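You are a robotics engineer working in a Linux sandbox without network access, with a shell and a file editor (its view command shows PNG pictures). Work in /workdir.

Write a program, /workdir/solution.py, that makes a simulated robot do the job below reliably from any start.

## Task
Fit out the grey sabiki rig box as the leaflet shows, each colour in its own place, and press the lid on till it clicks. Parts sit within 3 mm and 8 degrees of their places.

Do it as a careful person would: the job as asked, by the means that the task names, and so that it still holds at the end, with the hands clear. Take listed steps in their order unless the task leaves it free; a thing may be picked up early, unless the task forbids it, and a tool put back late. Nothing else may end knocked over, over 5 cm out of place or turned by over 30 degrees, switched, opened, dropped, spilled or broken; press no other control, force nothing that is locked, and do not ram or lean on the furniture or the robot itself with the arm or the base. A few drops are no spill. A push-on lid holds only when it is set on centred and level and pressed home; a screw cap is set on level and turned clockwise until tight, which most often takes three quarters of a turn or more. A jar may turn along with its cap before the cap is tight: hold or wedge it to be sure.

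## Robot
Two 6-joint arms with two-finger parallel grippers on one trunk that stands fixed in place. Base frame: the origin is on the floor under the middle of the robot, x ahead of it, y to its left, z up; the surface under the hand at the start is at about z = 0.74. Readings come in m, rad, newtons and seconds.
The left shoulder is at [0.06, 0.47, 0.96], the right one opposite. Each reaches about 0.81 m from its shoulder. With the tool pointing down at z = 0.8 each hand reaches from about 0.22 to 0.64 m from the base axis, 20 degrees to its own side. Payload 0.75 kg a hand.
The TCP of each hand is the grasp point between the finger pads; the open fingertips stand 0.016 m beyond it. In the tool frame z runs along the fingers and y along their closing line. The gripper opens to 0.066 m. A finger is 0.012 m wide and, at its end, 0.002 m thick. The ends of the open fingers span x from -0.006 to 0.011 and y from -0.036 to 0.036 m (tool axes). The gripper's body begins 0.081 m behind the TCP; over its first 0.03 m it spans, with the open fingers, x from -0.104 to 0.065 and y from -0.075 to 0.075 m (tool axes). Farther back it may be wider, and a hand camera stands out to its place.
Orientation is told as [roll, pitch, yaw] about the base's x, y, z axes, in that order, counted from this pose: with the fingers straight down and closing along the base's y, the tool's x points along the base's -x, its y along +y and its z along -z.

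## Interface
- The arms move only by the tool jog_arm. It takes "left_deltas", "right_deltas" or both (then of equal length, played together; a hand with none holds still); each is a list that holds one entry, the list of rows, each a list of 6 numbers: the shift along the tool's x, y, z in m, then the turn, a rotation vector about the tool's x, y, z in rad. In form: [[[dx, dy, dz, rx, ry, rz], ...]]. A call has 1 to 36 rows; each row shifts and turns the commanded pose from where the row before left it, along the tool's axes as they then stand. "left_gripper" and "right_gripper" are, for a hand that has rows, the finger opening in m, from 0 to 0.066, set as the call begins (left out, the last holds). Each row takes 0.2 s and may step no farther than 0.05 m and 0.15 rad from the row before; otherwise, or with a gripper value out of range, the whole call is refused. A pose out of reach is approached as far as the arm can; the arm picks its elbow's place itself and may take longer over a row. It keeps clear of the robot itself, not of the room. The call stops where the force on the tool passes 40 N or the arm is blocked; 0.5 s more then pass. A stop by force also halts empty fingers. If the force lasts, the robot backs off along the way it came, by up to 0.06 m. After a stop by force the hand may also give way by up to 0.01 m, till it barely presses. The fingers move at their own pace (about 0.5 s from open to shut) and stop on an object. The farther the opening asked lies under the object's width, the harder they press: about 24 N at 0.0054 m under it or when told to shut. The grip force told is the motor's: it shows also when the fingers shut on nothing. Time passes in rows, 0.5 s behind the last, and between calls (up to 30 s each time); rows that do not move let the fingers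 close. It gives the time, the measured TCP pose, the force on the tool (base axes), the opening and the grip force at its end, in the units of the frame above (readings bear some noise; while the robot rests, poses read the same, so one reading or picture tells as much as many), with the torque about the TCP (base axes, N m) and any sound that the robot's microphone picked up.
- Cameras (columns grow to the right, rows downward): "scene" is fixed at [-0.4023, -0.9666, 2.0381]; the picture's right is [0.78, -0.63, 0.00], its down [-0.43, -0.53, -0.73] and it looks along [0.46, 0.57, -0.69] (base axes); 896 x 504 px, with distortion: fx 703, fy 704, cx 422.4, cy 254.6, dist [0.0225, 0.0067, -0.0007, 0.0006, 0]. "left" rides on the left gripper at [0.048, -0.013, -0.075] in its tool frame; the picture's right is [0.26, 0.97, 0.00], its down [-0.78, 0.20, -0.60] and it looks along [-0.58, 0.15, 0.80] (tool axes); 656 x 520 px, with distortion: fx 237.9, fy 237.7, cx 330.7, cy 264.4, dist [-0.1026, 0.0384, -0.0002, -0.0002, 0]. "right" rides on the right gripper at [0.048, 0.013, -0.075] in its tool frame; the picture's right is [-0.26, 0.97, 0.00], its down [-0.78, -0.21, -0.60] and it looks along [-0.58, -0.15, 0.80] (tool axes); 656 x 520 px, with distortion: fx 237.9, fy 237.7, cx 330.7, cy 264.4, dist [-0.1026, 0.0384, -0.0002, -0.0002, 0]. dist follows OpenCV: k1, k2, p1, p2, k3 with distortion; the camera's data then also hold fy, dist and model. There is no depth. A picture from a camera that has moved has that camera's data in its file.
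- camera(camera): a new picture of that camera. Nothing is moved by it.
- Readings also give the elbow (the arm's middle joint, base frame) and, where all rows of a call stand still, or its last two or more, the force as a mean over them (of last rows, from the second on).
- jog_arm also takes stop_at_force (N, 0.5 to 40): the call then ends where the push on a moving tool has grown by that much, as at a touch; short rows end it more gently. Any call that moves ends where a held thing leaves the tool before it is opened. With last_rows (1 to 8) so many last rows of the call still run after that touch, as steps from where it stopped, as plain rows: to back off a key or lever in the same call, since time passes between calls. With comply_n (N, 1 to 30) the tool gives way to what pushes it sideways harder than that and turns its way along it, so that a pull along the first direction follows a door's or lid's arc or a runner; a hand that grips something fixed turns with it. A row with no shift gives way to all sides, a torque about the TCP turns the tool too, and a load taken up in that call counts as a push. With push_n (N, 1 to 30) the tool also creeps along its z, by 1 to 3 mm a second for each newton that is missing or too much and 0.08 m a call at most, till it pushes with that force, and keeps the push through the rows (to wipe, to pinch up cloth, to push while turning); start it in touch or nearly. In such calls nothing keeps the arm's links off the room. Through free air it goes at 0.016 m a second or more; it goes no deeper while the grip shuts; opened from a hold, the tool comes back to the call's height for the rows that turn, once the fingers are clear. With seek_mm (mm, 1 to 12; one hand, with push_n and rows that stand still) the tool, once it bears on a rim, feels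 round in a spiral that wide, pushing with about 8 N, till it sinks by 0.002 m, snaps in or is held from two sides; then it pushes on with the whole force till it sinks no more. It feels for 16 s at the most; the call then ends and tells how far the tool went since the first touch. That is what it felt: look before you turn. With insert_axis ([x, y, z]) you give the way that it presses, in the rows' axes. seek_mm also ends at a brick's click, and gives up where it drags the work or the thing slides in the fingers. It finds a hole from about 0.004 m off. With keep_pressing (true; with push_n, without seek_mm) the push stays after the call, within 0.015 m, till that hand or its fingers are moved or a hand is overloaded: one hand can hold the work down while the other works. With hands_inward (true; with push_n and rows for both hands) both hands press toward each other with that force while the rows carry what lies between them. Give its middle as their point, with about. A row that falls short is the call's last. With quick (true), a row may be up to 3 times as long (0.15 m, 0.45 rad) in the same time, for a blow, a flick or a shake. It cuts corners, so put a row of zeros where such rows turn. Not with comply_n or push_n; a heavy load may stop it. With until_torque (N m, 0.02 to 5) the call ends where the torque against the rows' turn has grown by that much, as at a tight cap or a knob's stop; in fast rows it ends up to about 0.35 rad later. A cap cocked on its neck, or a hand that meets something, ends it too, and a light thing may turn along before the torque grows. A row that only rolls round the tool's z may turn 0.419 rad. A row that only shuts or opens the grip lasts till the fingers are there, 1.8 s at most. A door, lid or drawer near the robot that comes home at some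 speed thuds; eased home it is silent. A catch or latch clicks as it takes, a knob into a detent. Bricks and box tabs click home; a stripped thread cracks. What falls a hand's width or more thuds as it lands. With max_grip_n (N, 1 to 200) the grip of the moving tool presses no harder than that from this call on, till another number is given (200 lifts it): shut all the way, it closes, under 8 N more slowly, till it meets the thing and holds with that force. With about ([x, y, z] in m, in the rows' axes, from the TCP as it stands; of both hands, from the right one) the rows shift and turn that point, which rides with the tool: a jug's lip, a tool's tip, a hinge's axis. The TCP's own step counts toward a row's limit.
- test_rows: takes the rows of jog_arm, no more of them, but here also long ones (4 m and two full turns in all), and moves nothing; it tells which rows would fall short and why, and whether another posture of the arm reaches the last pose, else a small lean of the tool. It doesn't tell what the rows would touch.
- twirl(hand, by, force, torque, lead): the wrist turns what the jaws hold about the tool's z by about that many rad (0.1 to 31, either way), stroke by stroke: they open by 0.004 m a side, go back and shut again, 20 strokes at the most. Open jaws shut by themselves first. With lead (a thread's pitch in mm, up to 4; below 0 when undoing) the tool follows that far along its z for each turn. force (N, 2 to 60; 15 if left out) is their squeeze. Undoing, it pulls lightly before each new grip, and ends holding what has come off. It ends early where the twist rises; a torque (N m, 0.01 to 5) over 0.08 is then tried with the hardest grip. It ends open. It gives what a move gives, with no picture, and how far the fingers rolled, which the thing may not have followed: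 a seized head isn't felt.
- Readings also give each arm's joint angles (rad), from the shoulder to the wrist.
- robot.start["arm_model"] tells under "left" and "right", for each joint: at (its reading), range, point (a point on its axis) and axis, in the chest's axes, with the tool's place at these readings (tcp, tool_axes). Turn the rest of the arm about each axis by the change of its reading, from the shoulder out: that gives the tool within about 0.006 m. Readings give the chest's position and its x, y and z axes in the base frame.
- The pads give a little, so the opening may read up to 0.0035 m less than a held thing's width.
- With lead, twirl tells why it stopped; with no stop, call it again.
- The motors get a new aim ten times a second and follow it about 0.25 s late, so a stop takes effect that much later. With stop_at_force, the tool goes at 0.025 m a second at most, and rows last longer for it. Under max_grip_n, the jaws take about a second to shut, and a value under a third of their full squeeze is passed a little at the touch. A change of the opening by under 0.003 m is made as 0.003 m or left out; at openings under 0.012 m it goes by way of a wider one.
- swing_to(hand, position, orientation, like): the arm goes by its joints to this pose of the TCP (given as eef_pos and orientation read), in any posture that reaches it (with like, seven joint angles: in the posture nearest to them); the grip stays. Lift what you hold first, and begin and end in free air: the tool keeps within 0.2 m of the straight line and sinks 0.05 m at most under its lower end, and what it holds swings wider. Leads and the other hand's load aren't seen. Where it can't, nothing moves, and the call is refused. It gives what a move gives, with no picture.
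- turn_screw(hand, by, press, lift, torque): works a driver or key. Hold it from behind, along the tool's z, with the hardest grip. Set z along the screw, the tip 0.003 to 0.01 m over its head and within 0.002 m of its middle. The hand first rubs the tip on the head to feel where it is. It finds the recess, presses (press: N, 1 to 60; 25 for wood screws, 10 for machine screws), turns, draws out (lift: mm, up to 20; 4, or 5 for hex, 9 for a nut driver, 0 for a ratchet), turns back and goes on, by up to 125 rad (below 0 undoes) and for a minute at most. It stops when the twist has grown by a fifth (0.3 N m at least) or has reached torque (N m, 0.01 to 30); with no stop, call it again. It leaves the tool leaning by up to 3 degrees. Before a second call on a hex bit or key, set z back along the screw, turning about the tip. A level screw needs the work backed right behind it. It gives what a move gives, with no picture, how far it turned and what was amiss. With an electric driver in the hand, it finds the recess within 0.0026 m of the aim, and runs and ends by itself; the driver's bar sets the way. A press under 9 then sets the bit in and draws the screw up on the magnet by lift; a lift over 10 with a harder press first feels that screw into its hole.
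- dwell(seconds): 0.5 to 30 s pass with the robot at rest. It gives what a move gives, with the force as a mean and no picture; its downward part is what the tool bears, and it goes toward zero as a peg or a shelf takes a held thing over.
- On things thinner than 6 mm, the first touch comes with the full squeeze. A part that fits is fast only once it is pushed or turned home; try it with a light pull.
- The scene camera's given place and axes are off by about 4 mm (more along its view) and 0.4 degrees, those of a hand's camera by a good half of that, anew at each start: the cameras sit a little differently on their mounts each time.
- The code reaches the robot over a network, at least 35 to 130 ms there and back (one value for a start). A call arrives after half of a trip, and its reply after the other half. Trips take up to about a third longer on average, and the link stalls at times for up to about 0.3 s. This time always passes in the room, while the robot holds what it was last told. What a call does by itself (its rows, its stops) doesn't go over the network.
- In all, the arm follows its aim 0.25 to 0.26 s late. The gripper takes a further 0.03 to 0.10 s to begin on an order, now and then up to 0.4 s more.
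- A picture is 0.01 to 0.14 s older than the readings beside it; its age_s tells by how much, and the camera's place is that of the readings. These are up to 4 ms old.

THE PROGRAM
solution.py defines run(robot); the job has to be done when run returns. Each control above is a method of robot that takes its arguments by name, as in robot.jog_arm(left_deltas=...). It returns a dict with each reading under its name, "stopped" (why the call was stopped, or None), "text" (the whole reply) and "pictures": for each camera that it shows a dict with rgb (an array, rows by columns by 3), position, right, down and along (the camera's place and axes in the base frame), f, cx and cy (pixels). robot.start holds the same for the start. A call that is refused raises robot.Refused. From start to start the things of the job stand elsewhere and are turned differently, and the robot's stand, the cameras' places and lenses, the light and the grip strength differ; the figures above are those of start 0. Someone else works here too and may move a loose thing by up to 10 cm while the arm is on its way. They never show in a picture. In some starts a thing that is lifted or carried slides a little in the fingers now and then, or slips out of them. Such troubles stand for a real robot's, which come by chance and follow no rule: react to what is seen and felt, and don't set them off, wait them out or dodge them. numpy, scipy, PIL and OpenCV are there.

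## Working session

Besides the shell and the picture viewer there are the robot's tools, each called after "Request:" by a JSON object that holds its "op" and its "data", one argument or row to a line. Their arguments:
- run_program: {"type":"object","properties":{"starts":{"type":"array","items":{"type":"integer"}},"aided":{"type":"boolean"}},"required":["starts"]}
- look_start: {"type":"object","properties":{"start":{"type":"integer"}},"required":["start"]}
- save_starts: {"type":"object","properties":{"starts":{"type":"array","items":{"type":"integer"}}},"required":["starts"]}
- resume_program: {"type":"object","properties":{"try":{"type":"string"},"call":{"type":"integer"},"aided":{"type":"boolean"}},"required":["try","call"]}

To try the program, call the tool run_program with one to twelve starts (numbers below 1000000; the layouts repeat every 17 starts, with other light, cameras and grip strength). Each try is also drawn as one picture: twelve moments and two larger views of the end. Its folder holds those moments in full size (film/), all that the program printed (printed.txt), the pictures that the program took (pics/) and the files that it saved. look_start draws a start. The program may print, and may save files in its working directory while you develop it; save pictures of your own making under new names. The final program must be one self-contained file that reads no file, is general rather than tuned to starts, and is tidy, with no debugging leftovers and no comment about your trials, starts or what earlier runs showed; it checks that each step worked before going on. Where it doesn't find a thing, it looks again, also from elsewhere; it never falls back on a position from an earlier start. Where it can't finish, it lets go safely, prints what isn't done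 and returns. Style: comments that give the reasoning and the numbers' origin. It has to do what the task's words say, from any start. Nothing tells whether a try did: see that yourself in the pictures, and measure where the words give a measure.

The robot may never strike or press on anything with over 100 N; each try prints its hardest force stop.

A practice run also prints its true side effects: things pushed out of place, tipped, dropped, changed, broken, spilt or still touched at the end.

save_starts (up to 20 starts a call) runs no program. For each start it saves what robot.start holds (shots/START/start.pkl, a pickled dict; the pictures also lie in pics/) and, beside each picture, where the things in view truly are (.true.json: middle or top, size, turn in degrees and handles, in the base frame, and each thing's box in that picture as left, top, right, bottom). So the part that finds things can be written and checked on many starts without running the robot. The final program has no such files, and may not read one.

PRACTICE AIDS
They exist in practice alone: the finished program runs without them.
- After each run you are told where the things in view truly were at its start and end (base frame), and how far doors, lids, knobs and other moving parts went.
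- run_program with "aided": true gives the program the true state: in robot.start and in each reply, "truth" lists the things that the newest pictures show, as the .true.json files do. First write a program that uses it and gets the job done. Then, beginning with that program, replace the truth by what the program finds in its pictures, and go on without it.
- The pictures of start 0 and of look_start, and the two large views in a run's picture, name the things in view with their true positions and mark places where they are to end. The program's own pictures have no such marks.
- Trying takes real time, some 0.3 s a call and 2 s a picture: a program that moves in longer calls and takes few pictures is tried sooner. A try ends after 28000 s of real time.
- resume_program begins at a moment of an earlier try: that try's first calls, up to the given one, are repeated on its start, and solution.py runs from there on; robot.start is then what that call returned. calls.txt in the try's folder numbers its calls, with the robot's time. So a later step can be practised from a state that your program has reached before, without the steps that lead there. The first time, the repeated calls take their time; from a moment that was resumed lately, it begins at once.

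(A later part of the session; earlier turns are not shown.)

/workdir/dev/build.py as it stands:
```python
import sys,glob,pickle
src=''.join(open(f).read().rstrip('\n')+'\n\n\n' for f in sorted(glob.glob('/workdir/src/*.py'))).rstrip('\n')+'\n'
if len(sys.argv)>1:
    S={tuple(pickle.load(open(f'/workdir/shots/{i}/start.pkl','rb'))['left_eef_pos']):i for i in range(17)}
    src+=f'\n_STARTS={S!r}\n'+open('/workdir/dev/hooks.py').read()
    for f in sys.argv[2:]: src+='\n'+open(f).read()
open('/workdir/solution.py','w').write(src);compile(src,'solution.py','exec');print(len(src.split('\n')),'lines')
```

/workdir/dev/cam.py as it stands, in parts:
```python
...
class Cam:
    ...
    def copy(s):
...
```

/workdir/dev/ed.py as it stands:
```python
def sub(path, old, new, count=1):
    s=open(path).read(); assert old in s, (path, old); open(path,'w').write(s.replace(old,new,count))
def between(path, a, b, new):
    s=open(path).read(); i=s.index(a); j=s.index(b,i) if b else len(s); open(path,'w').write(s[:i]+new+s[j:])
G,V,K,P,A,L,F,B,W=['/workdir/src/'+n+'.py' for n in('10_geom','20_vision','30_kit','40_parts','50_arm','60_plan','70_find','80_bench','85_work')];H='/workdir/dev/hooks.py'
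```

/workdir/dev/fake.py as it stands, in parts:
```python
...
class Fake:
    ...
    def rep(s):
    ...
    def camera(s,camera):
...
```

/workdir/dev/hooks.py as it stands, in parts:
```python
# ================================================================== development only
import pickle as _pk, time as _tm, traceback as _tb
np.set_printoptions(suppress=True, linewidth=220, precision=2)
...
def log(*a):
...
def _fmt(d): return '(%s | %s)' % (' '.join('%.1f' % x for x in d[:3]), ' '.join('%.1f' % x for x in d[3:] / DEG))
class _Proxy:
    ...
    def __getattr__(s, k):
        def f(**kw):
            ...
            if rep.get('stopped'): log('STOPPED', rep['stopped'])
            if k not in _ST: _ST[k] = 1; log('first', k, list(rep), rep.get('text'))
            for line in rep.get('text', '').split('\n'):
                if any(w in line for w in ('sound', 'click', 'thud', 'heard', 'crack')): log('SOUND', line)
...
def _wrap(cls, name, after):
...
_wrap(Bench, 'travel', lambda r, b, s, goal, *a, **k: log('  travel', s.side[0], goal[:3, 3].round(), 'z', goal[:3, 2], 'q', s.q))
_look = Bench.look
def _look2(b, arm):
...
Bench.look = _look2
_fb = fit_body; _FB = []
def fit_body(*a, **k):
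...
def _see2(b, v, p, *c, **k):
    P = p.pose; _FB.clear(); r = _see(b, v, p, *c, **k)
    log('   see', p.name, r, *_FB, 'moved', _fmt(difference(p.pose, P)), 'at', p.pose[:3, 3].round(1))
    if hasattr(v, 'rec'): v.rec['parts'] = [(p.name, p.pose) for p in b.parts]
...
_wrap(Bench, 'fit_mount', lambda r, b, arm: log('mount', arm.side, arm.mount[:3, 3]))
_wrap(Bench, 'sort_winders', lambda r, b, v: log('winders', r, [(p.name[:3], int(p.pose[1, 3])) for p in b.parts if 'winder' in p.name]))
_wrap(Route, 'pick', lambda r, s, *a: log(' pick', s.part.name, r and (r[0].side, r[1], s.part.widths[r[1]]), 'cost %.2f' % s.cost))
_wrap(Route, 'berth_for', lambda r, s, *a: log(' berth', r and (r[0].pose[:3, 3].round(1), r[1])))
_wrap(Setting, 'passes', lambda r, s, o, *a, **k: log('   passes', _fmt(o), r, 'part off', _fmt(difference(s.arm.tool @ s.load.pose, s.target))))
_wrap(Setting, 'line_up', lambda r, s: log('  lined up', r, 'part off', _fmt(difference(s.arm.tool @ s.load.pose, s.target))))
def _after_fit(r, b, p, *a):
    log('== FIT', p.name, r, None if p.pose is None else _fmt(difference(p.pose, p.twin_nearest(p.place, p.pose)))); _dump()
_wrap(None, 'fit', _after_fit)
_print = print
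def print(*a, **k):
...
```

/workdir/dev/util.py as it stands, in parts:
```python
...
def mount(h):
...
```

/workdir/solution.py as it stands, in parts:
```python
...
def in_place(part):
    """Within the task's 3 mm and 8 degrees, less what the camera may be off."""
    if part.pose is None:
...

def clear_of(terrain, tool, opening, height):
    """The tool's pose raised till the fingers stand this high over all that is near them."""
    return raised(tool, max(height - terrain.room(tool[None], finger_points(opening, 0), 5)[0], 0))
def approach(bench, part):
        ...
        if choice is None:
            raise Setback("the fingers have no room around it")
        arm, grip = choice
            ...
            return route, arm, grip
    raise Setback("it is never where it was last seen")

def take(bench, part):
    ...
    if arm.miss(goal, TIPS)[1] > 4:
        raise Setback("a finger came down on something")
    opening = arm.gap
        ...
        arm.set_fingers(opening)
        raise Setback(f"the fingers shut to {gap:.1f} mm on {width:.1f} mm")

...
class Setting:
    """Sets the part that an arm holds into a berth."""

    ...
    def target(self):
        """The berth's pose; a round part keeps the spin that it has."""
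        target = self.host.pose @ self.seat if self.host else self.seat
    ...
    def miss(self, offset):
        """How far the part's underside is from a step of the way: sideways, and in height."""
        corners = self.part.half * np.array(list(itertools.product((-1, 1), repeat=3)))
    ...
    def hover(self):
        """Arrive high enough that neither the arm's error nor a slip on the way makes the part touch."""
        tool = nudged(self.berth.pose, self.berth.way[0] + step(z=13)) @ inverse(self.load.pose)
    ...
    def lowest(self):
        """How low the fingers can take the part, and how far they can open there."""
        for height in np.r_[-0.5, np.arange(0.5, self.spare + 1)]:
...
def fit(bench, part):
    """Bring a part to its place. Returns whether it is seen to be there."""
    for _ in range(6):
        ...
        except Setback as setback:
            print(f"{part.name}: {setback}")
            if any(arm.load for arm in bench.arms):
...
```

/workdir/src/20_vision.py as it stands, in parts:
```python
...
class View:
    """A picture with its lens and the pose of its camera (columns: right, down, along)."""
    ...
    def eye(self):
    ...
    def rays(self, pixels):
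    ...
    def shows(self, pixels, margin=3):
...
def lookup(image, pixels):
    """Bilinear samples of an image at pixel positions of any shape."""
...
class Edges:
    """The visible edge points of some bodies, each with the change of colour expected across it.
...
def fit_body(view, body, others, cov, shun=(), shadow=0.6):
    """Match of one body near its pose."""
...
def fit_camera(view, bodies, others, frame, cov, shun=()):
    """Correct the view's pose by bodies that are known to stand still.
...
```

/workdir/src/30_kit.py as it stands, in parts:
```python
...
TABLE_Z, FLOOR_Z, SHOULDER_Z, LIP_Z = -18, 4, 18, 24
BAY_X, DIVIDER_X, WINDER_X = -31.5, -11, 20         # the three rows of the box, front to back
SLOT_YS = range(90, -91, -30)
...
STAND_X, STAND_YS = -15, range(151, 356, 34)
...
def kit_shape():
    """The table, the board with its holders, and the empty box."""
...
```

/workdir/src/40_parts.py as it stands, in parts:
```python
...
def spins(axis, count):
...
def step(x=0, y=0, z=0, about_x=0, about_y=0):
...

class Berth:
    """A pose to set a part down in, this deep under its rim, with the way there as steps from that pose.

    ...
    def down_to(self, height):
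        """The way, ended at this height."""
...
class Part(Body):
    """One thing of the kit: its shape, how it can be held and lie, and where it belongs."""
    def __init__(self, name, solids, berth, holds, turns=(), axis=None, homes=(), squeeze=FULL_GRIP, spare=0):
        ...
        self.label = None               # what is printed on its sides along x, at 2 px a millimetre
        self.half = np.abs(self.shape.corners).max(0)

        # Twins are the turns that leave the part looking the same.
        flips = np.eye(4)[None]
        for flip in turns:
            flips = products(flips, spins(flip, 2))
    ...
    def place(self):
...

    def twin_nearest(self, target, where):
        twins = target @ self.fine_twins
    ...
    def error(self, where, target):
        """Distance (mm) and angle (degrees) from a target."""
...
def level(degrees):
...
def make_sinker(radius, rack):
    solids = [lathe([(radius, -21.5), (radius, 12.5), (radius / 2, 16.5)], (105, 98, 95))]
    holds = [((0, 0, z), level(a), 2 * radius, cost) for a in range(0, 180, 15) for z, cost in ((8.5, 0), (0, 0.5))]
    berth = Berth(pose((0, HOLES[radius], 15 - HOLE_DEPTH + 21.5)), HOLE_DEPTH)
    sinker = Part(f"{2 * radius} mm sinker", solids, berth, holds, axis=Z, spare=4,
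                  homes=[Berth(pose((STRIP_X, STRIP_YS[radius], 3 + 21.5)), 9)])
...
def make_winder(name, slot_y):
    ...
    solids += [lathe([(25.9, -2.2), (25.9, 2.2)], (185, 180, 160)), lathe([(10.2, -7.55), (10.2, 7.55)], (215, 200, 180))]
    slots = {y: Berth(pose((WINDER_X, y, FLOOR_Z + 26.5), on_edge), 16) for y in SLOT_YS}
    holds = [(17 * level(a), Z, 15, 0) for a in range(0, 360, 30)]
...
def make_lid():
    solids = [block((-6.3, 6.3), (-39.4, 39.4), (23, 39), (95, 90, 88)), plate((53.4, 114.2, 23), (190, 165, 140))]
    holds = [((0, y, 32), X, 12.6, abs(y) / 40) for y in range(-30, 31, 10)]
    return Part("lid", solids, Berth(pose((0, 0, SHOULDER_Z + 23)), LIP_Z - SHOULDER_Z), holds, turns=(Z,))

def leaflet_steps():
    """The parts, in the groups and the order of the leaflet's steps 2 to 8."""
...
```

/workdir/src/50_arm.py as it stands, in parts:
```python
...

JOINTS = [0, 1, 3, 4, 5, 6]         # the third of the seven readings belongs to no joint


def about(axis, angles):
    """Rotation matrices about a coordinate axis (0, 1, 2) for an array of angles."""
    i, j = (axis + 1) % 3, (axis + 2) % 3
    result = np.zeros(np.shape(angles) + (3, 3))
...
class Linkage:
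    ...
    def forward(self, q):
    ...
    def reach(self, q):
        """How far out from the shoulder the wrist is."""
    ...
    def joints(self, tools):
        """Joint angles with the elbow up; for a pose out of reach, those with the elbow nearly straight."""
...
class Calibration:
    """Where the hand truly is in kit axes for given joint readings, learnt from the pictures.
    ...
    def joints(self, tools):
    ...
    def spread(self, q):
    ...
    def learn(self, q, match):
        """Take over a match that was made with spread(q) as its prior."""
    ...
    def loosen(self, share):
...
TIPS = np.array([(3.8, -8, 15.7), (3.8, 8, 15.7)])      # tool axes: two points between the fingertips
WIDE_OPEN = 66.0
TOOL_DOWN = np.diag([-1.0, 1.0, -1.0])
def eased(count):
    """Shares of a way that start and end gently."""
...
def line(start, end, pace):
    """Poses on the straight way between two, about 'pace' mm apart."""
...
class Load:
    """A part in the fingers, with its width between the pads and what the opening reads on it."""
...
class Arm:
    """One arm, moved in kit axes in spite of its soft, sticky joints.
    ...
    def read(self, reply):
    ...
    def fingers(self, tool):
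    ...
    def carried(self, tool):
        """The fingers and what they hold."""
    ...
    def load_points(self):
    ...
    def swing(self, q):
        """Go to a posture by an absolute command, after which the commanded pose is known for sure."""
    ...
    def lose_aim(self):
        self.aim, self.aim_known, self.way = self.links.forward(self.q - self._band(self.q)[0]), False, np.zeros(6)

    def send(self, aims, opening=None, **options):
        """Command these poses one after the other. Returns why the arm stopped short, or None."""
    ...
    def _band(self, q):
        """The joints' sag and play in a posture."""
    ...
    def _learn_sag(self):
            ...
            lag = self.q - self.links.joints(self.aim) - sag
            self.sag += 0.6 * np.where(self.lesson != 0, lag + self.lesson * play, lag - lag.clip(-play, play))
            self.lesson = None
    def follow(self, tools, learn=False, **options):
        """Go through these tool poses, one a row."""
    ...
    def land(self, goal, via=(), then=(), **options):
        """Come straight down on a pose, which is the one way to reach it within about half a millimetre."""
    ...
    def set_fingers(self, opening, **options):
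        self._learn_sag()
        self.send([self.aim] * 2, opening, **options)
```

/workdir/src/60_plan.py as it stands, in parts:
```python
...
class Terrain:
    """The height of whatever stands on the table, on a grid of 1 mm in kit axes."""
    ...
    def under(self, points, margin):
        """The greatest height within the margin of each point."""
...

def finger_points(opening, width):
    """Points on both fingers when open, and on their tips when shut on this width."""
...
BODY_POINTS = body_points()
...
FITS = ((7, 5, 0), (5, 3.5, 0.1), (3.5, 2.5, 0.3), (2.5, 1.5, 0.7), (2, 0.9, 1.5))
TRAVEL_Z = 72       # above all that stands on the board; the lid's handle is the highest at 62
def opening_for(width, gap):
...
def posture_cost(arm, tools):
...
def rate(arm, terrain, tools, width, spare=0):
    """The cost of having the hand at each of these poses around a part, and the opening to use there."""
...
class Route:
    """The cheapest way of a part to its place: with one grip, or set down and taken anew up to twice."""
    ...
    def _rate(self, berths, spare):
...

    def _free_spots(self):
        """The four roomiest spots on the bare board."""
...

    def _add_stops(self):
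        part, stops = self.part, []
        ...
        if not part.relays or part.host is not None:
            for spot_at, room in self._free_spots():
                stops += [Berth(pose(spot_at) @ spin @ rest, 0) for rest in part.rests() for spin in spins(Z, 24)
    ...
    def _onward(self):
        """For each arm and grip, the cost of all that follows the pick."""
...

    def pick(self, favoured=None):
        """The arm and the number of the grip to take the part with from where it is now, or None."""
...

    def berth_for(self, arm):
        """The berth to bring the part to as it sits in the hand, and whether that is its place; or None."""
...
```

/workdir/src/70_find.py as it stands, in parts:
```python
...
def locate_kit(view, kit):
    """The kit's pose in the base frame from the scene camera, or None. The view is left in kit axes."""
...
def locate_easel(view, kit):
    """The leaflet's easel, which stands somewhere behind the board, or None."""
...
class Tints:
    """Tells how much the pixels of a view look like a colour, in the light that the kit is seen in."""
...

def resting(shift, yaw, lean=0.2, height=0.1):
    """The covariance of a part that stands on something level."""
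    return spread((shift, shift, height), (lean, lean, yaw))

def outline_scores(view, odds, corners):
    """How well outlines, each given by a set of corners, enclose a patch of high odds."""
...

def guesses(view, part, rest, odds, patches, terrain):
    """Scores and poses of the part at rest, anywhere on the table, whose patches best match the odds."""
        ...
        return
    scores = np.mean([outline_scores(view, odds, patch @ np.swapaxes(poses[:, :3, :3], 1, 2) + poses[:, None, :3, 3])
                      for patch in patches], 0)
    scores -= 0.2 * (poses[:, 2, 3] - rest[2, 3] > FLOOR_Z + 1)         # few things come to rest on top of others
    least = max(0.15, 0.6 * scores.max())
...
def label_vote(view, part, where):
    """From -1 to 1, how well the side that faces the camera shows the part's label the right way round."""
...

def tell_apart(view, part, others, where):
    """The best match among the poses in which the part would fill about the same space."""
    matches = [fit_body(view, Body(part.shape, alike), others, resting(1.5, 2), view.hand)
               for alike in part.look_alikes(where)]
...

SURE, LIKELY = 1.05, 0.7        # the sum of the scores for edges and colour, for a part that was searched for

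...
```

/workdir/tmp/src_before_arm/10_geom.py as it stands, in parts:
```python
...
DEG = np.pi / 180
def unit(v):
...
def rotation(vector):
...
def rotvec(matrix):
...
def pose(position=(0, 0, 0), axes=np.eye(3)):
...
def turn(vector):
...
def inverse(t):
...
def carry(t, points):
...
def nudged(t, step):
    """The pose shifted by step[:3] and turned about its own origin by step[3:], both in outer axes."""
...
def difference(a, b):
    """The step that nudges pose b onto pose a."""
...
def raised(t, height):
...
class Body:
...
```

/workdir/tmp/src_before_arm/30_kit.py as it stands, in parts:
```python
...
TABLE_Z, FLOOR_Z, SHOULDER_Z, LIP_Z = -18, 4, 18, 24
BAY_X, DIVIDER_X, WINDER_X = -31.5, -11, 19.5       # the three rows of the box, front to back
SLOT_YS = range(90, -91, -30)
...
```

```bash
cd /workdir && cp -r src tmp/src_before_rewrite && cat > tmp/edit.py <<'EOF'
exec(open('/workdir/dev/ed.py').read())
# ---- parts
sub(P, '''class Berth:
''', '''# How firmly a part's footing fixes it: standard deviations of its lean (degrees) and its height (mm).
LEVEL, SLOTTED, PERCHED = (0.3, 0.1), (2, 0.15), (4, 1.5)


class Berth:
''')
sub(P, '''        self.half = np.abs(self.shape.corners).max(0)
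''', '''        self.half = np.abs(self.shape.corners).max(0)
        self.footing = SLOTTED
        self.last = np.zeros(3)         # where it was when it got lost
        self.ambiguous = False          # whether a close look still has to tell its pose from the look-alikes
''')
sub(P, '''    def twin_nearest(self, target, where):''', '''    def lose(self):
        if self.pose is not None:
            self.last, self.pose = self.pose[:3, 3], None

    def twin_nearest(self, target, where):''')
sub(P, '''for z, cost in ((8.5, 0), (0, 0.5))]
''', '''for z, cost in ((8.5, 0), (0, 0.5))]
    holds.append(((0, 0, -2.5), Z, 38, 1.5))
''')
sub(P, "WINDER_X, y, FLOOR_Z + 26.5), on_edge), 16)", "WINDER_X, y, FLOOR_Z + 26.5), on_edge), 16)")
sub(K, "BAY_X, DIVIDER_X, WINDER_X = -31.5, -11, 20         #", "BAY_X, DIVIDER_X, WINDER_X = -31.5, -11, 19.5       #")
sub(P, '''block((-6.3, 6.3), (-39.4, 39.4), (23, 39), (95, 90, 88))''', '''block((-7, 7), (-39.4, 39.4), (23, 39), (95, 90, 88))''')
sub(P, "X, 12.6, abs(y) / 40)", "X, 14, abs(y) / 40)")
sub(P, '''    return Part("lid", solids, Berth(pose((0, 0, SHOULDER_Z + 23)), LIP_Z - SHOULDER_Z), holds, turns=(Z,))''',
'''    loose = SHOULDER_Z + 1      # where its rim rests till it is pressed home
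    return Part("lid", solids, Berth(pose((0, 0, loose + 23)), LIP_Z - loose), holds, turns=(Z,))''')

# ---- arm
sub(A, '''JOINTS = [0, 1, 3, 4, 5, 6]         # the third of the seven readings belongs to no joint
''', '''JOINTS = [0, 1, 3, 4, 5, 6]         # the third of the seven readings belongs to no joint


class Setback(Exception):
    """Something did not go as planned."""
''')
sub(A, '''        self.aim, self.aim_known, self.way = self.links.forward(self.q - self._band(self.q)[0]), False, np.zeros(6)''',
'''        """After a stop or a push the robot goes on from about where the tool is."""
        self.aim, self.aim_known, self.way = self.links.forward(self.q), False, np.zeros(6)''')
sub(A, "self.sag += 0.6 *", "self.sag += 0.4 *")
sub(A, '''        self.send([self.aim] * 2, opening, **options)''', '''        self.send([self.aim] * 2, opening, **options)

    def push(self, force):
        """Press along the fingers for two seconds."""
        self.send([self.aim] * 10, push_n=force)
        self.lose_aim()

    def heard(self, sound):
        return any(sound in line for line in self.reply["text"].splitlines() if line.startswith("heard"))''')

# ---- plan
between(L, "    def _free_spots(self):", "    def _add_stops(self):", "")
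sub(L, "for spot_at, room in self._free_spots():", "for spot_at, room in self.terrain.free_spots():")
sub(L, '''def finger_points(opening, width):''', '''    def free_spots(self):
        """The four roomiest spots on the bare board, each with its distance from anything else."""
        bare = cv2.distanceTransform((np.abs(self.heights) < 0.5).astype(np.uint8), cv2.DIST_L2, 5)
        for _ in range(4):
            cell = np.unravel_index(bare.argmax(), bare.shape)
            yield np.r_[cell + self.CORNER, 0], bare[cell]
            cv2.circle(bare, (int(cell[1]), int(cell[0])), 80, 0, -1)


def finger_points(opening, width):''')
s=open(L).read().replace(".min(1)\n\n\n    def free_spots", ".min(1)\n\n    def free_spots");open(L,'w').write(s)
between(L, "    def pick(self, favoured=None):", "    def berth_for(self, arm):", '''    def pick(self, working, favoured=None):
        """The arm and the number of the grip to take the part with from where it is now, or None."""
        cost = self._rate([Berth(self.part.pose, 0)], 0)[:, 0]
        cost += np.array([[0.15 * (arm is not working)] for arm in self.arms])
        if favoured is not None:
            cost[self.arms.index(favoured[0]), favoured[1]] -= 0.5
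        if (cost + self._onward()).min() > self.REGRIP + 0.5 and not self.widened:
            self._add_stops()
        total = cost + self._onward()
        arm, grip = np.unravel_index(total.argmin(), total.shape)
        return (self.arms[arm], grip) if np.isfinite(total.min()) else None

    def rule_out(self, berth):
        """Give up a berth, with its twins, for the present grip."""
        if not self.widened:
            self._add_stops()
        self.to_go[[np.allclose(other.pose[:3, 3], berth.pose[:3, 3]) for other in self.berths]] = np.inf

''')

# ---- find
sub(F, '''def resting(shift, yaw, lean=0.2, height=0.1):
    """The covariance of a part that stands on something level."""
''', '''def resting(shift, yaw, footing=LEVEL):
    """The covariance of a part at rest. One camera hardly tells how far a part is; the height of its footing does."""
    lean, height = footing
''')
sub(F, '''def tell_apart(view, part, others, where):''', '''def tell_apart(view, part, others, where, footing):''')
sub(F, "others, resting(1.5, 2), view.hand)", "others, resting(1.5, 2, footing), view.hand)")
between(F, "SURE, LIKELY =", None, '''def all_guesses(view, part, terrain, tints):
    """Scores, poses and footings: in the part's berths, and at rest anywhere else."""
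    rests = []
    for rest in part.rests():
        if not any(np.abs((np.abs(rest[2, :3]) - np.abs(other[2, :3])) @ part.half) < 2 for other in rests):
            rests.append(rest)
    berths = [berth.pose for berth in part.relays] + [part.place] * (part.host is None or part.host.pose is not None)
    for colour, patches in part.keys:
        odds = tints.odds(colour)
        for where, score in zip(berths, patch_scores(view, odds, patches, np.array(berths))):
            if score > 0.1 and terrain.under(where[:3, 3], 0) < where[2, 3] + 12 * (part.host is not None):
                yield score, where, SLOTTED
        for rest in rests:
            for score, where in guesses(view, part, rest, odds, patches, terrain):
                yield score, where, LEVEL if where[2, 3] - rest[2, 3] < 1 else PERCHED


class Sighting:
    """A part that was searched for, scored by the sum of the shares of its edges and its colour that show."""

    SURE, LIKELY = 1.1, 0.7

    def __init__(self, where=None, footing=None, score=LIKELY):
        self.pose, self.footing, self.score = where, footing, score


def search(view, part, others, terrain, tints, best):
    """The better of the given sighting and the part's best match anywhere in the view."""
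    for outline, where, footing in all_guesses(view, part, terrain, tints):
        match = fit_body(view, Body(part.shape, where), others, resting(3, 8, footing), view.hand)
        if match.score > part.least_score - 0.15 and match.score + outline > best.score - 0.3:
            match = tell_apart(view, part, others, match.pose, footing)
            # The few edges of a part that would be mostly hidden are easily matched by chance.
            bare = len(Edges(view, [Body(part.shape, match.pose)], [])) + 1
            score = match.score + outline - max(0.6 - match.count / bare, 0)
            if match.score > part.least_score and match.count >= 20 and score > best.score:
                best = Sighting(match.pose, footing, score)
        if best.score > Sighting.SURE + 0.2:
            break
    return best
''')
sub(F, '''def guesses(view, part, rest, odds, patches, terrain):''', '''def patch_scores(view, odds, patches, poses):
    return np.mean([outline_scores(view, odds, patch @ np.swapaxes(poses[:, :3, :3], 1, 2) + poses[:, None, :3, 3])
                    for patch in patches], 0)


def guesses(view, part, rest, odds, patches, terrain):''')
sub(F, '''    scores = np.mean([outline_scores(view, odds, patch @ np.swapaxes(poses[:, :3, :3], 1, 2) + poses[:, None, :3, 3])
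                      for patch in patches], 0)
    scores -=''', '''    scores = patch_scores(view, odds, patches, poses)
    scores -=''')
EOF
python3 tmp/edit.py
cat > src/80_bench.py <<'EOF'
# ------------------------------------------------------------------ the bench

class Bench:
    """What is known of the table and the arms, and the looks and trips that it takes to keep that up."""

    # Spots whose views from 220 mm overlap and together cover the board and the table around it.
    LOOKOUTS = ((-100, 200), (-140, 10), (-130, -230), (100, -170), (100, 40), (110, 250), (0, -380), (-60, 380))

    def __init__(self, robot):
        self.robot, self.kit = robot, Body(kit_shape())
        self.parts = [part for group in leaflet_steps() for part in group]
        self.arms = [Arm(robot, side) for side in ("right", "left")]
        self.fixtures, self.ground = [self.kit], None
        self.working = None     # the arm that is out over the board

    def standing(self, *but):
        but += tuple(arm.load.part for arm in self.arms if arm.load)
        return [part for part in self.parts if part.pose is not None and part not in but]

    def around(self, *but):
        return self.fixtures + self.standing(*but)

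    def terrain(self, *but):
        return Terrain(self.standing(*but), self.ground)

    # -- getting ready

    def picture(self, camera):
        return View(self.robot.camera(camera=camera)["pictures"][camera])

    def fit_mount(self, arm):
        """Find where the camera sits on the hand from the outline of the fingers, wide open and nearly shut."""
        cov = spread(2.2, 0.2)      # the makers' figures
        for opening in (20, WIDE_OPEN):
            arm.set_fingers(opening)
            view = self.picture(arm.side)
            view.pose = arm.mount
            match = fit_camera(view, arm.fingers(np.eye(4)), [], arm.mount, cov)
            if match.score > 0.4:
                arm.mount, cov = match.pose, match.cov

    def get_ready(self):
        view = View(self.robot.start["pictures"]["scene"])
        for arm in self.arms:
            arm.swing(arm.parked)
        kit_in_base = locate_kit(view, self.kit)
        if kit_in_base is None:
            view = self.picture("scene")
            kit_in_base = locate_kit(view, self.kit)
        if kit_in_base is None:
            raise Setback("the box is not to be seen")
        easel = locate_easel(view, self.kit)
        self.fixtures += [easel] if easel else []
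        self.ground = Terrain(self.fixtures)
        for arm in self.arms:
            self.fit_mount(arm)
            arm.calibration = Calibration(arm.links, kit_in_base, arm.q)

    # -- looking

    def look(self, arm):
        """A picture of the hand's camera, placed by the kit in it. The arm's calibration learns from it."""
        view = self.picture(arm.side)
        trials = []
        for doubt in (0, 0.1, 0.4):
            calibration = copy.copy(arm.calibration)
            calibration.loosen(doubt)
            tool = calibration.tool(arm.q)
            view.pose = tool @ arm.mount
            match = fit_camera(view, [self.kit], self.around()[1:], tool, calibration.spread(arm.q), arm.carried(tool))
            trials.append((match.score - 0.08 * len(trials), match, calibration))
            if match.score > 0.5:
                break
        _, match, calibration = max(trials, key=lambda trial: trial[0])
        if match.score > 0.3:
            calibration.learn(arm.q, match)
            arm.calibration = calibration
            arm.q = calibration.joints(match.pose)      # finer than the joints read
        view.pose, view.hand = arm.tool @ arm.mount, arm.carried(arm.tool)
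        return view

    def see(self, view, part, *guesses):
        """Bring a part's pose up to date. Returns whether it shows.

        A guess is a height over the last pose, a spread in place and in bearing, and a footing.
        A later guess has to earn its place by a clearly better match.
        """
        best, bar, others, last = None, part.least_score, self.around(part), part.pose
        for height, shift, yaw, footing in guesses:
            match = fit_body(view, Body(part.shape, raised(last, height)), others, resting(shift, yaw, footing), view.hand)
            if match.score > bar and match.count >= 12:
                best, bar = match, match.score
                part.pose, part.footing = match.pose, footing
            bar = max(bar, part.least_score + 0.02) + 0.08 * (best is match or best is None and bar <= part.least_score)
            if bar > 0.8:
                break
        return best is not None

    def see_load(self, arm, view):
        """Bring the pose of the part in the fingers up to date.

        One camera can hardly tell how far a small part is. But the pads leave it free only in their own plane,
        so the likely slips are tried one by one: along the fingers, downward, round the pads, and any of these.
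        """
        tool, load = arm.tool, arm.load
        down = unit(-tool[2, :3] * [1, 0, 1])
        trials = [(0 * Z, (0.5, 0.3, 0.6), 1.2)]
        trials += [(far * way, (0.5, 0.3, 2.5), 2) for way in [Z] + [down] * bool(down[2] < 0.97) for far in (-4, 4, 10)]
        trials += [(0 * Z, (0.8, 0.3, 1.5), 12), (6 * down, (0.8, 0.3, 3), 12), (4 * down, (4, 0.4, 5), 10)]
        best, bar = None, load.part.least_score
        for slip, shift, angle in trials:
            body = Body(load.part.shape, tool @ pose(slip) @ load.seat)
            cov = spread(shift, (0.7, angle, 0.7), tool, body.pose[:3, 3] - carry(tool, PAD))
            match = fit_body(view, body, self.around(), cov, arm.fingers(tool))
            if match.score > bar and match.count >= 15:
                best, slipped = match, angle > 1.5
                bar = match.score + (0.04 if slipped else 0.08)
            if bar > 0.78:
                break
        if best:
            load.pose = inverse(tool) @ best.pose
            load.seat = load.pose if slipped else load.seat
            view.hand = arm.carried(tool)
        return best is not None

    # -- trips

    def travel(self, arm, goal, opening=None):
        """Go up, across above everything, and down to a pose of the tool."""
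        if self.working not in (None, arm):
            self.park()
        self.working = arm
        if not arm.aim_known:
            self.check(arm, arm.shift(raised(arm.tool, max(150 - arm.tool[2, 3], 0))))
            arm.swing(arm.q)
        points = np.vstack([BODY_POINTS, finger_points(max(arm.gap, opening or 0), 0), arm.load_points()])
        start, end, terrain = arm.tool, raised(goal, arm.DROP), self.terrain()
        q_from, q_to = arm.calibration.joints(np.array([start, end]))
        distance = np.linalg.norm((end - start)[:2, 3])
        # The bearing goes the way of the joints, so that the wrist never meets its stops.
        shares = np.r_[0, eased(int(max(distance / 32, np.abs(q_to - q_from).max() / 0.11)) + 2)]
        path = np.array([pose(start[:3, 3] + share * (end - start)[:3, 3],
                              arm.calibration.tool(q_from + share * (q_to - q_from))[:3, :3]) for share in shares])
        path[0], path[-1] = start, end
        lifts = (8 - terrain.room(path, points, 9)).clip(0)
        if distance > 25:
            lifts = np.maximum(lifts, [TRAVEL_Z - carry(tool, points)[:, 2].min() for tool in path])
        heights = path[:, 2, 3] + lifts
        # One crest and no dips, since the arm cuts corners.
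        heights = np.minimum(np.maximum.accumulate(heights), np.maximum.accumulate(heights[::-1])[::-1])
        path[:, 2, 3] = np.maximum(heights, np.maximum(np.r_[heights[1:], 0], np.r_[0, heights[:-1]]))
        # A part is drawn out of its holder slowly.
        drawn = raised(start, min(path[0, 2, 3] - start[2, 3], 18))
        rise = line(start, drawn, 4) + line(drawn, path[0], 12) if arm.load else line(start, path[0], 12)
        self.check(arm, arm.land(goal, rise + list(path), opening=opening))

    def check(self, arm, stopped):
        """Raise a setback if a move did not run to its end or the load has gone."""
        if arm.load and (arm.gap < 0.4 * arm.load.gap or "left the tool" in (stopped or "")):
            part, part.pose, arm.load = arm.load.part, arm.tool @ arm.load.pose, None
            part.lose()
            raise Setback("it slipped out of the fingers")
        if stopped:
            raise Setback(stopped)

    def park(self):
        arm = self.working
        if arm is not None:
            self.travel(arm, arm.calibration.tool(arm.parked))
            self.working = None

    def look_at(self, spot, distance):
        """A view with the spot in the upper part of the picture, which the fingers leave free; None if out of reach."""
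        own_side = self.arms[int(spot[1] > 20)]
        for arm in dict.fromkeys([self.working or own_side, own_side] if abs(spot[1]) < 100 else [own_side]):
            for lean in range(0, 50, 5):
                tool = pose((*spot[:2], 0), rotation(-lean * DEG * Y) @ TOOL_DOWN)
                tool = tool @ pose(-arm.mount[:3, 3] * [1, 1, 0] - distance * Z)
                if posture_cost(arm, tool[None])[0] < 0.15 and tool[0, 3] < 20:     # no farther out, for the easel's sake
                    self.travel(arm, tool, WIDE_OPEN)
                    return self.look(arm)
        return None

    # -- finding

    def sort_winders(self, view):
        """Tell which winder stands where in their stand, by the colours of their flanges."""
        winders = [part for part in self.parts if len(part.homes) > 1]
        for winder, home in zip(winders, winders[0].homes):
            winder.pose = home.pose
        tints = Tints(view, self.around())
        pixels = np.stack(np.meshgrid(*(np.arange(0, size, 2) for size in view.size)), -1).reshape(-1, 2)
        _, colour, owner = cast(winders + self.fixtures + view.hand, view.eye, view.rays(pixels))
        flanges = [pixels[(owner == i) & (unit(colour) @ unit(winder.colour) > 0.999)] for i, winder in enumerate(winders)]
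        if min(map(len, flanges)) < 10:
            raise Setback("the winders' stand is not to be seen")
        votes = np.array([[lookup(like, flange).mean() for flange in flanges]
                          for like in (tints.like(winder.colour) for winder in winders)])
        for winder, slot in zip(winders, linear_sum_assignment(-np.log(votes + 1e-9))[1]):
            winder.pose = winder.homes[slot].pose

    def sight(self, parts, views):
        """Search the views for these parts, till all are found for sure; else the best sighting counts."""
        sightings = {part: Sighting() for part in parts}
        for view in filter(None, views):
            for part in parts:
                if sightings[part].score < Sighting.SURE:
                    others = self.around(part, *(other for other in parts if sightings[other].score < Sighting.SURE))
                    best = search(view, part, others, Terrain(others[len(self.fixtures):], self.ground),
                                  Tints(view, others), sightings[part])
                    sightings[part], part.pose, part.footing, part.ambiguous = best, best.pose, best.footing, True
            if all(sighting.score >= Sighting.SURE for sighting in sightings.values()):
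                break

    def find(self, part, view=None):
        """Look for a part: in the view at hand, around where it last was, and then all over the table."""
        part.lose()
        spots = sorted(self.LOOKOUTS, key=lambda spot: np.linalg.norm(spot - part.last[:2]))
        trips = [(part.last - 25 * X, 150)] + [(spot, 220) for spot in spots]
        self.sight([part], itertools.chain([view], itertools.starmap(self.look_at, trips)))
        if part.pose is None:
            raise Setback("it is nowhere to be seen")

    def survey(self):
        """Get a first idea of where everything is. Each part is looked at again before it is taken."""
        for part in self.parts:
            if len(part.homes) == 1:
                part.pose = part.homes[0].pose
        first = self.look_at(self.LOOKOUTS[0], 220)
        self.sort_winders(self.look_at((STAND_X, 250), 130) or first)
        self.park()
        # The lid comes first, as it hides the most.
        loose = sorted((part for part in self.parts if not part.homes), key=lambda part: -part.shape.radius)
        self.sight(loose, itertools.chain([first], (self.look_at(spot, 220) for spot in self.LOOKOUTS[1:])))
EOF
cat > src/85_work.py <<'EOF'
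# ------------------------------------------------------------------ taking

def in_place(part):
    """Within the task's 3 mm and 8 degrees, less what the camera may be off."""
    if part.pose is None or part.host is not None and part.host.pose is None:
        return False
    distance, angle = part.error(part.pose, part.place)
    return distance < 2.7 and angle < 7


def clear_of(terrain, tool, opening, height):
    """The tool's pose raised till the fingers stand this high over all that is near them."""
    return raised(tool, max(height - terrain.room(tool[None], finger_points(opening, 0), 5)[0], 0))


def approach(bench, part):
    """Bring open fingers above a grip on the part. Returns the route, the arm and the grip's number."""
    choice = None
    for _ in range(6):
        if part.pose is None:
            bench.find(part)
        route = Route(part, bench.arms, bench.terrain(part))
        choice = route.pick(bench.working, choice)
        if choice is None:
            raise Setback("the fingers have no room around it")
        arm, grip = choice
        for height in (28, 5):
            planned = part.pose
            goal = planned @ part.grips[grip]
            opening = rate(arm, route.terrain, goal[None], part.widths[grip])[1][0]
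            if not opening:
                break
            above = clear_of(bench.terrain(), goal, opening, height)
            if height > 10:
                bench.travel(arm, above, opening)
            else:
                bench.check(arm, arm.land(above, opening=opening))
            view = bench.look(arm)
            if not bench.see(view, part, (0, 1.5, 2, part.footing), (0, 6, 10, part.footing)):
                bench.find(part, view)
                break
            if part.ambiguous:
                part.pose, part.ambiguous = tell_apart(view, part, bench.around(part), part.pose, part.footing).pose, False
            distance, angle = part.error(part.pose, planned)
            if distance > height / 2 or angle > height:
                break
            # Wide open fingers need no second look from close by.
            if height < 10 or opening - part.widths[grip] > 9 and distance < 2 and angle < 3:
                return route, arm, grip
    raise Setback("it is never where it was last seen")


def take(bench, part):
    """Shut the fingers on the part and find out how it sits in them. Returns the route and the arm."""
    route, arm, grip = approach(bench, part)
    goal, width, opening = part.pose @ part.grips[grip], part.widths[grip], arm.gap
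    above = clear_of(bench.terrain(), goal, opening, 5)
    bench.check(arm, arm.land(above, then=line(above, goal, 3.5)))
    if arm.miss(goal, TIPS)[1] > 4.5:
        bench.check(arm, arm.shift(raised(above, 10)))
        raise Setback("a finger came down on something")
    arm.set_fingers(0, max_grip_n=part.squeeze)
    gap = arm.gap
    if not max(width - 4.5, 0.6) < gap < width + 2.5:
        arm.set_fingers(opening)
        bench.check(arm, arm.shift(raised(above, 10)))
        part.lose()
        raise Setback(f"the fingers shut to {gap:.1f} mm on {width:.1f} mm")

    # The pads centre the part and square it up; along them it stays as the picture shows it.
    bench.see(bench.look(arm), part, (0, 1, 3, (max(part.footing[0], 1), part.footing[1])))
    slid = inverse(arm.tool) @ part.pose @ part.grips[grip] @ pose(PAD)
    in_plane = pose(slid[:3, 3] * [1, 0, 1], rotation(rotvec(slid) * Y))
    arm.load = Load(part, in_plane @ pose(-PAD) @ inverse(part.grips[grip]), width, gap)
    return route, arm


# ------------------------------------------------------------------ placing

# Where the camera says a part is lined up and yet it sits on a rim, these shifts (mm) are tried in turn.
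GROPING = [step()] * 3 + [step(*(1.3 * level(angle))[:2]) for angle in (0, 180, 90, 270)]


class Slid(Exception):
    """The part has moved so far in the fingers that the plan has to be made anew."""


class Setting:
    """Sets the part that an arm holds into a berth."""

    def __init__(self, bench, arm, route, berth, final):
        self.bench, self.arm, self.route, self.berth = bench, arm, route, berth
        self.load, self.part, self.planned = arm.load, arm.load.part, arm.load.pose
        self.host = self.part.host if final else None
        self.spare = self.part.spare if final else 0
        self.seat = inverse(self.host.pose) @ berth.pose if self.host else berth.pose

    @property
    def target(self):
        """The berth's pose; a round part keeps the spin that it has."""
        target = self.host.pose @ self.seat if self.host else self.seat
        return self.part.twin_nearest(target, self.arm.tool @ self.load.pose)

    def tool_at(self, offset):
        return nudged(self.target, offset) @ inverse(self.load.pose)

    def miss(self, offset):
        """How far the part's underside is from a step of the way: sideways, and in height."""
        corners = self.part.half * np.array(list(itertools.product((-1, 1), repeat=3)))
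        underside = corners[np.argsort(corners @ self.target[2, :3])[:4]]
        return self.arm.miss(self.tool_at(offset), carry(self.load.pose, underside))

    def look(self):
        view = self.bench.look(self.arm)
        self.bench.see_load(self.arm, view)
        if self.host:
            self.bench.see(view, self.host, (0, 0.5, 0.5, LEVEL))
        distance, angle = self.part.error(self.load.pose, self.planned)
        if distance > 6 or angle > 6:
            raise Slid

    def hover(self):
        """Arrive high enough that neither the arm's error nor a slip on the way makes the part touch."""
        tool = nudged(self.berth.pose, self.berth.way[0] + step(z=13)) @ inverse(self.load.pose)
        room = self.route.terrain.room(tool[None], self.arm.load_points(), 5)[0]
        self.bench.travel(self.arm, raised(tool, max(8 - room, 0)))
        self.look()

    def line_up(self):
        """Rehearse the way down to just above the rim, so that the arm's sag there is known."""
        entry = self.berth.way[0]
        for _ in range(2):
            self.bench.check(self.arm, self.arm.land(self.tool_at(entry)))
            self.look()
            sideways, height = self.miss(entry)
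            if sideways < 1.5 and abs(height) < 2:
                break

    def lowest(self):
        """How low the fingers can take the part, and how far they can open there."""
        for height in np.r_[-0.5, np.arange(0.5, self.spare + 1)]:
            tool = self.tool_at(step(z=max(height, 0)))
            opening = rate(self.arm, self.route.terrain, tool[None], self.load.width)[1][0]
            if opening:
                return height, opening
        return self.spare - 0.5, opening_for(self.load.width, FITS[-1][0])

    def passes(self, offset):
        """Whether the part has got down to a step of the way, if need be after a light rub on what it met."""
        # No rim is lower than 6 mm, so a part that is under 4.7 mm has passed them all.
        slack = max(2.4, 4.7 - offset[2])
        short = self.miss(offset)[1]
        if short > slack:
            touching = offset + step(z=short - 2)
            ring = [self.tool_at(touching + step(*(1.6 * level(angle))[:2])) for angle in range(0, 405, 45)]
            self.bench.check(self.arm, self.arm.follow(ring + line(self.tool_at(touching), self.tool_at(offset + step(z=-1)), 2)))
        return self.miss(offset)[1] <= slack

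    def go_in(self, height, aside):
        arm = self.arm
        way = [offset + aside for offset in self.berth.down_to(height)]
        tools = [self.tool_at(offset) for offset in way]
        for number in range(1, len(way)):
            path = line(tools[number - 1], tools[number], 1.3 if way[number][2] > self.berth.depth - 9 else 2.5)
            self.bench.check(arm, arm.land(tools[0], then=path) if number == 1 else arm.follow(path))
            if not self.passes(way[number]):
                self.bench.check(arm, arm.shift(tools[0], pace=4))
                return False
        return True

    def let_go(self, opening):
        arm, part, bench = self.arm, self.part, self.bench
        part.pose, part.footing = self.target, SLOTTED if self.berth.depth else LEVEL
        arm.set_fingers(opening)
        arm.load = None
        bench.check(arm, arm.shift(clear_of(bench.terrain(), arm.tool, opening, 15), pace=4))
        confirm(bench, part, bench.look(arm))

    def carry_out(self):
        """Returns whether the part went in."""
        self.hover()
        for number, aside in enumerate(GROPING):
            if number:
                self.line_up()
            height, opening = self.lowest()
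            if self.go_in(height, aside):
                self.let_go(opening)
                return True
        return False


def confirm(bench, part, view):
    """See that a part sits where it should and not on a rim; if it does not seem to, look again from elsewhere."""
    expected, footing = part.pose, part.footing
    guesses = [(0, 1, 1.5, footing)] + [(height, 1.5, 3, PERCHED) for height in (6, 12, 18)] + [(0, 5, 10, PERCHED)]
    if bench.see(view, part, *guesses) and part.footing == footing and part.error(part.pose, expected)[0] < 2.5:
        return
    part.pose = expected
    view = bench.look_at(expected[:3, 3] - 20 * X, 125) or view
    if not bench.see(view, part, *guesses):
        bench.find(part, view)


def put_aside(bench, arm):
    """Lay the load on the bare board just as it is held."""
    part, terrain = arm.load.part, bench.terrain()
    points = np.vstack([arm.load_points(), finger_points(opening_for(arm.load.width, 7), 0), BODY_POINTS])
    tools = np.array([pose(spot_at - (arm.tool @ arm.load.pose)[:3, 3] + 100 * Z) @ arm.tool for spot_at, _ in terrain.free_spots()])
    tools[:, 2, 3] += 2 - terrain.room(tools, points, 5)
    tool = tools[(posture_cost(arm, tools).clip(0, 99) + tools[:, 2, 3] / 10).argmin()]
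    bench.travel(arm, tool)
    arm.set_fingers(opening_for(arm.load.width, 7))
    part.pose, arm.load = arm.tool @ arm.load.pose, None
    bench.check(arm, arm.shift(raised(arm.tool, 50)))
    part.lose()


def put(bench, arm, route):
    """Set the load in its place, or where it can be taken with a better grip."""
    for _ in range(5):
        choice = route.berth_for(arm)
        if choice is None:
            break
        try:
            if Setting(bench, arm, route, *choice).carry_out():
                return
            route.rule_out(choice[0])
        except Slid:
            continue
    raise Setback("it does not go in as it is held")


def fit(bench, part):
    """Bring a part to its place. Returns whether it is seen to be there."""
    setbacks = 0
    for _ in range(9):
        if in_place(part) or setbacks > 3 or part.host is not None and not in_place(part.host):
            break
        try:
            for arm in bench.arms:
                if arm.load:
                    put_aside(bench, arm)
            route, arm = take(bench, part)
            put(bench, arm, route)
        except (Setback, bench.robot.Refused) as setback:
            print(f"{part.name}: {setback}")
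            setbacks += 1
    return in_place(part)


# ------------------------------------------------------------------ the job

def press_home(bench, lid):
    """Press the lid with a fingertip at each side of its handle, harder each time. Returns whether it clicked."""
    opening = 24
    for y in (0, 30, -30):
        tools = lid.pose @ pose((0, y, 23)) @ spins(Z, 2) @ turn(Z * np.pi / 2) @ pose(axes=TOOL_DOWN) @ pose(-TIPS.mean(0))
        costs = np.array([posture_cost(arm, tools) + 0.1 * (arm is not bench.working) for arm in bench.arms])
        side, way_round = np.unravel_index(costs.argmin(), costs.shape)
        arm, touching = bench.arms[side], tools[way_round]
        bench.travel(arm, raised(touching, 25), opening)
        bench.look(arm)
        bench.check(arm, arm.land(raised(touching, 1)))
        for force in (10, 15, 20, 25, 30):
            arm.push(force)
            if arm.heard("click"):
                break
        else:
            arm.follow(line(arm.tool, raised(arm.tool, -30), 1.5))
        clicked = arm.heard("click")
        arm.shift(raised(touching, 30))
        bench.see(bench.look(arm), lid, (0, 1, 1, (1, 1.5)))
        if clicked:
            return True
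    return False


def do_job(bench):
    """Returns the names of what is not done."""
    bench.get_ready()
    bench.survey()
    *contents, lid = bench.parts
    for part in contents:
        fit(bench, part)
    view = bench.look_at((-40, 0), 150)
    for part in contents:
        if view and in_place(part):
            confirm(bench, part, view)
    undone = [part.name for part in contents if not fit(bench, part)]
    if undone or not fit(bench, lid):
        return undone + [lid.name]
    return [] if press_home(bench, lid) else ["the lid's click"]


def run(robot):
    bench = Bench(robot)
    try:
        undone = do_job(bench)
        print("Not done: " + ", ".join(undone) if undone else "The box is fitted out and shut.")
    except (Setback, robot.Refused) as setback:
        print(f"Not done: {setback}")
    for arm in bench.arms:
        if arm.load:
            put_aside(bench, arm)
    bench.park()
EOF
```

```text
(no output)
```

```bash
cd /workdir && cat > tmp/edit.py <<'EOF'
exec(open('/workdir/dev/ed.py').read())
sub(B, '''                best, bar = match, match.score
                part.pose, part.footing = match.pose, footing
            bar = max(bar, part.least_score + 0.02) + 0.08 * (best is match or best is None and bar <= part.least_score)
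''', '''                best, bar = match, match.score + 0.08
                part.pose, part.footing = match.pose, footing
            bar = max(bar, part.least_score + 0.1)
''')
sub(W, '''        # No rim is lower than 6 mm, so a part that is under 4.7 mm has passed them all.
        slack = max(2.4, 4.7 - offset[2])
''', '''        # The box's lowest rib is 6 mm high, so a part that is under 4.7 mm has passed them all.
        slack = max(2.4, min(4.7, self.berth.depth - 2) - offset[2])
''')
sub(W, '''        if view and in_place(part):
            confirm(bench, part, view)
''', '''        if view and in_place(part):
            match = fit_body(view, part, bench.around(part), resting(1, 2, SLOTTED), view.hand)
            if match.count > 60 and match.score < 0.15:
                part.lose()
''')
between(H, "_look = Bench.look", "_fb = fit_body", '''_fc = fit_camera; _FC = []
def fit_camera(*a, **k):
    m = _fc(*a, **k); _FC.append(m.score); return m
_look = Bench.look
def _look2(b, arm):
    T0 = arm.tool; _FC.clear(); v = _look(b, arm); v.score = max(_FC); _ST['bench'] = b
    log('   look', arm.side[0], 'score %.2f' % v.score, '*' * (len(_FC) - 1), 'news', _fmt(difference(arm.tool, T0)), 'off', _fmt(difference(arm.tool, _ST['goal'])))
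    v.rec = dict(n=_ST['n'], side=arm.side, pose=v.pose, tool=arm.tool, gap=arm.gap, load=arm.load and arm.load.part.name, which=arm.load and int(arm.load.part.name == 'short divider' and arm.load.part.berth.pose[1, 3] < 0), in_hand=arm.load and arm.load.pose, score=v.score,
                 parts=[(p.name, p.pose) for p in b.parts], easel=[f.pose for f in b.fixtures[1:]], mount=arm.mount, q=arm.q.copy())
    _REC['looks'].append(v.rec)
    return v
Bench.look = _look2
''')
sub(H, "'at', p.pose[:3, 3].round(1))", "'at', p.pose[:3, 3].round(1), p.footing)")
sub(H, "r and (r[0].side, r[1], s.part.widths[r[1]]), 'cost %.2f' % s.cost))", "r and (r[0].side, int(r[1]), float(s.part.widths[r[1]]))))")
sub(H, "_wrap(Setting, 'line_up', lambda r, s: log('  lined up', r,", '''def _pp(T): return 'None' if T is None else '%s z%s x%s' % (T[:3, 3].round(1), T[:3, 2].round(2), T[:3, 0].round(2))
_wrap(None, 'search', lambda r, v, p, o, t, ti, b: r is not b and log('   search', p.name, '%.2f' % r.score, _pp(r.pose), r.footing))
_ta = tell_apart
def tell_apart(v, p, o, w, f):
    _FB.clear(); r = _ta(v, p, o, w, f)
    if len(_FB) > 1 and sys._getframe(1).f_code.co_name != 'search': log('   apart', p.name, *_FB, 'label %.2f' % label_vote(v, p, r.pose), 'turned %.0f' % p.error(r.pose, w)[1])
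    return r
_wrap(Arm, 'push', lambda r, s, f: log('    push', f, s.tool[:3, 3].round(1), 'F', s.reply[s.side + '_force'], '|'.join(l for l in s.reply['text'].split('\\n') if not l.startswith(('left_', 'right_', 'chest', 't:')))))
_wrap(Setting, 'go_in', lambda r, s, h, a: log('  GO_IN', s.part.name, r, 'height', h, 'final' if s.spare or s.berth.pose[2, 3] else ''))
_wrap(Setting, 'line_up', lambda r, s: log('  lined up', r,''')
sub(H, "import pickle as _pk,", "import sys, pickle as _pk,")
sub(H, "def _after_fit(r, b, p, *a):\n    log('== FIT', p.name, r, None if p.pose is None else", "def _after_fit(r, b, p, *a):\n    if _ST.get(id(p)) == (_ST[id(p)] if 0 else id(p.pose)): return\n    _ST[id(p)] = id(p.pose)\n    log('== FIT', p.name, r, None if p.pose is None or p.host is not None and p.host.pose is None else")
sub(H, "(_ST[id(p)] if 0 else id(p.pose))", "id(p.pose)")
sub(H, "_wrap(Bench, 'sort_winders', lambda r, b, v: log('winders', r,", "_wrap(Bench, 'sort_winders', lambda r, b, v: log('winders', ''.join(p.name[0] for p in sorted([p for p in b.parts if 'winder' in p.name], key=lambda p: p.pose[1, 3])) == 'ybrpgot',")
sub(H, "if k not in _ST: _ST[k] = 1; log('first', k, list(rep), rep.get('text'))\n            ", "")
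EOF
python3 tmp/edit.py && python3 dev/build.py dev && (time timeout 570 python3 dev/fake.py 0) 2>&1 | tail; grep -E "FIT|PRINT|search|Trace|Error|winders|apart" tmp/fake/log.txt | cut -c1-170
```

```text
2117 lines
Not done: the lid's click

real	1m46.875s
user	1m25.918s
sys	0m22.076s
  14   15.2 winders True [('pur', 253), ('blu', 185), ('tea', 355), ('gre', 287), ('yel', 151), ('ora', 321), ('red', 219)]
  15   19.0    search green bead tube 0.93 [  88.1 -127.1   11.4] z[ 0.5  -0.86 -0.  ] x[-0.86 -0.5  -0.  ] (0.3, 0.1)
  17   23.8    search lid 1.54 [ -25.1 -255.1   23. ] z[ 0. -0.  1.] x[ 1. -0. -0.] (0.3, 0.1)
  17   23.8    search sinker rack 1.43 [-157.    70.9   15. ] z[0. 0. 1.] x[-1.    0.05  0.  ] (0.3, 0.1)
  17   23.8    search snap carton 0.76 [ 172.8 -262.9   -4.8] z[ 0.06  1.   -0.  ] x[-1.    0.06  0.  ] (0.3, 0.1)
  17   23.8    search pink bead tube 1.78 [-137.1 -227.7   23.2] z[-0. -0.  1.] x[ 1.   -0.01  0.  ] (0.3, 0.1)
  17   23.8    search green bead tube 1.53 [  82.7 -117.    23.2] z[-0.  0.  1.] x[ 1.   -0.03  0.  ] (0.3, 0.1)
  19   27.8    search snap carton 1.60 [ 158.8 -254.1   -3.8] z[-0.97 -0.24  0.  ] x[ 0. -0.  1.] (0.3, 0.1)
  22   36.8    apart sinker rack 0.86/343 0.50/348 0.78/279 0.79/179 0.77/277 0.80/178 label 0.00 turned 0
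  46   81.0 == FIT sinker rack True (-1.4 -0.5 -0.0 | -0.6 -0.7 -0.0)
  58  107.0 == FIT 16 mm sinker True (-0.3 -0.1 -0.0 | 0.4 -0.8 0.0)
  70  131.6 == FIT 14 mm sinker True (0.0 0.5 0.0 | 0.0 -0.2 -0.0)
  83  161.0 == FIT 12 mm sinker True (-0.2 -0.4 0.0 | 1.2 0.3 0.0)
  95  185.4 == FIT 10 mm sinker True (-0.1 -0.0 0.0 | -0.1 1.2 0.0)
 113  221.0 == FIT long divider True (-1.1 -0.1 0.0 | -1.2 0.4 0.1)
 132  262.4 == FIT short divider True (0.2 0.0 0.0 | -0.4 0.2 0.6)
 149  291.6 == FIT short divider True (-1.2 -0.8 -0.0 | -0.4 -0.3 -0.0)
 151  296.2    apart snap carton 0.48/152 0.49/149 0.84/150 0.84/150 label 0.00 turned 179
 191  376.4 == FIT snap carton True (-0.3 0.2 -0.0 | 0.6 0.1 0.0)
 203  399.2 == FIT pink bead tube True (0.3 -0.2 0.0 | 0.3 0.1 0.0)
 215  420.2 == FIT green bead tube True (-0.8 1.3 0.0 | 0.5 -0.0 0.1)
 245  496.8 == FIT purple winder True (-0.3 -0.5 -0.1 | -0.1 0.5 -0.0)
 274  566.2 == FIT blue winder True (-0.5 -0.8 -0.0 | -0.2 -0.1 -0.0)
 304  645.8 == FIT teal winder True (-0.4 -0.7 0.0 | 0.0 0.3 -0.1)
 333  716.4 == FIT green winder True (0.3 1.2 -0.0 | 0.7 -0.2 -0.1)
 348  755.2 == FIT yellow winder True (-0.0 -0.0 -0.0 | -0.4 0.1 -0.2)
 360  780.6 == FIT orange winder True (-0.3 0.3 -0.0 | -0.2 0.2 0.2)
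 373  809.0 == FIT red winder True (-0.1 0.4 0.0 | 0.1 0.0 0.2)
 375  812.2 == FIT sinker rack True (-1.8 -0.5 -0.1 | -0.3 0.6 -0.2)
 388  844.0 == FIT lid True (0.3 0.6 0.0 | -0.0 0.3 0.0)
 425  930.4 PRINT Not done: the lid's click
```

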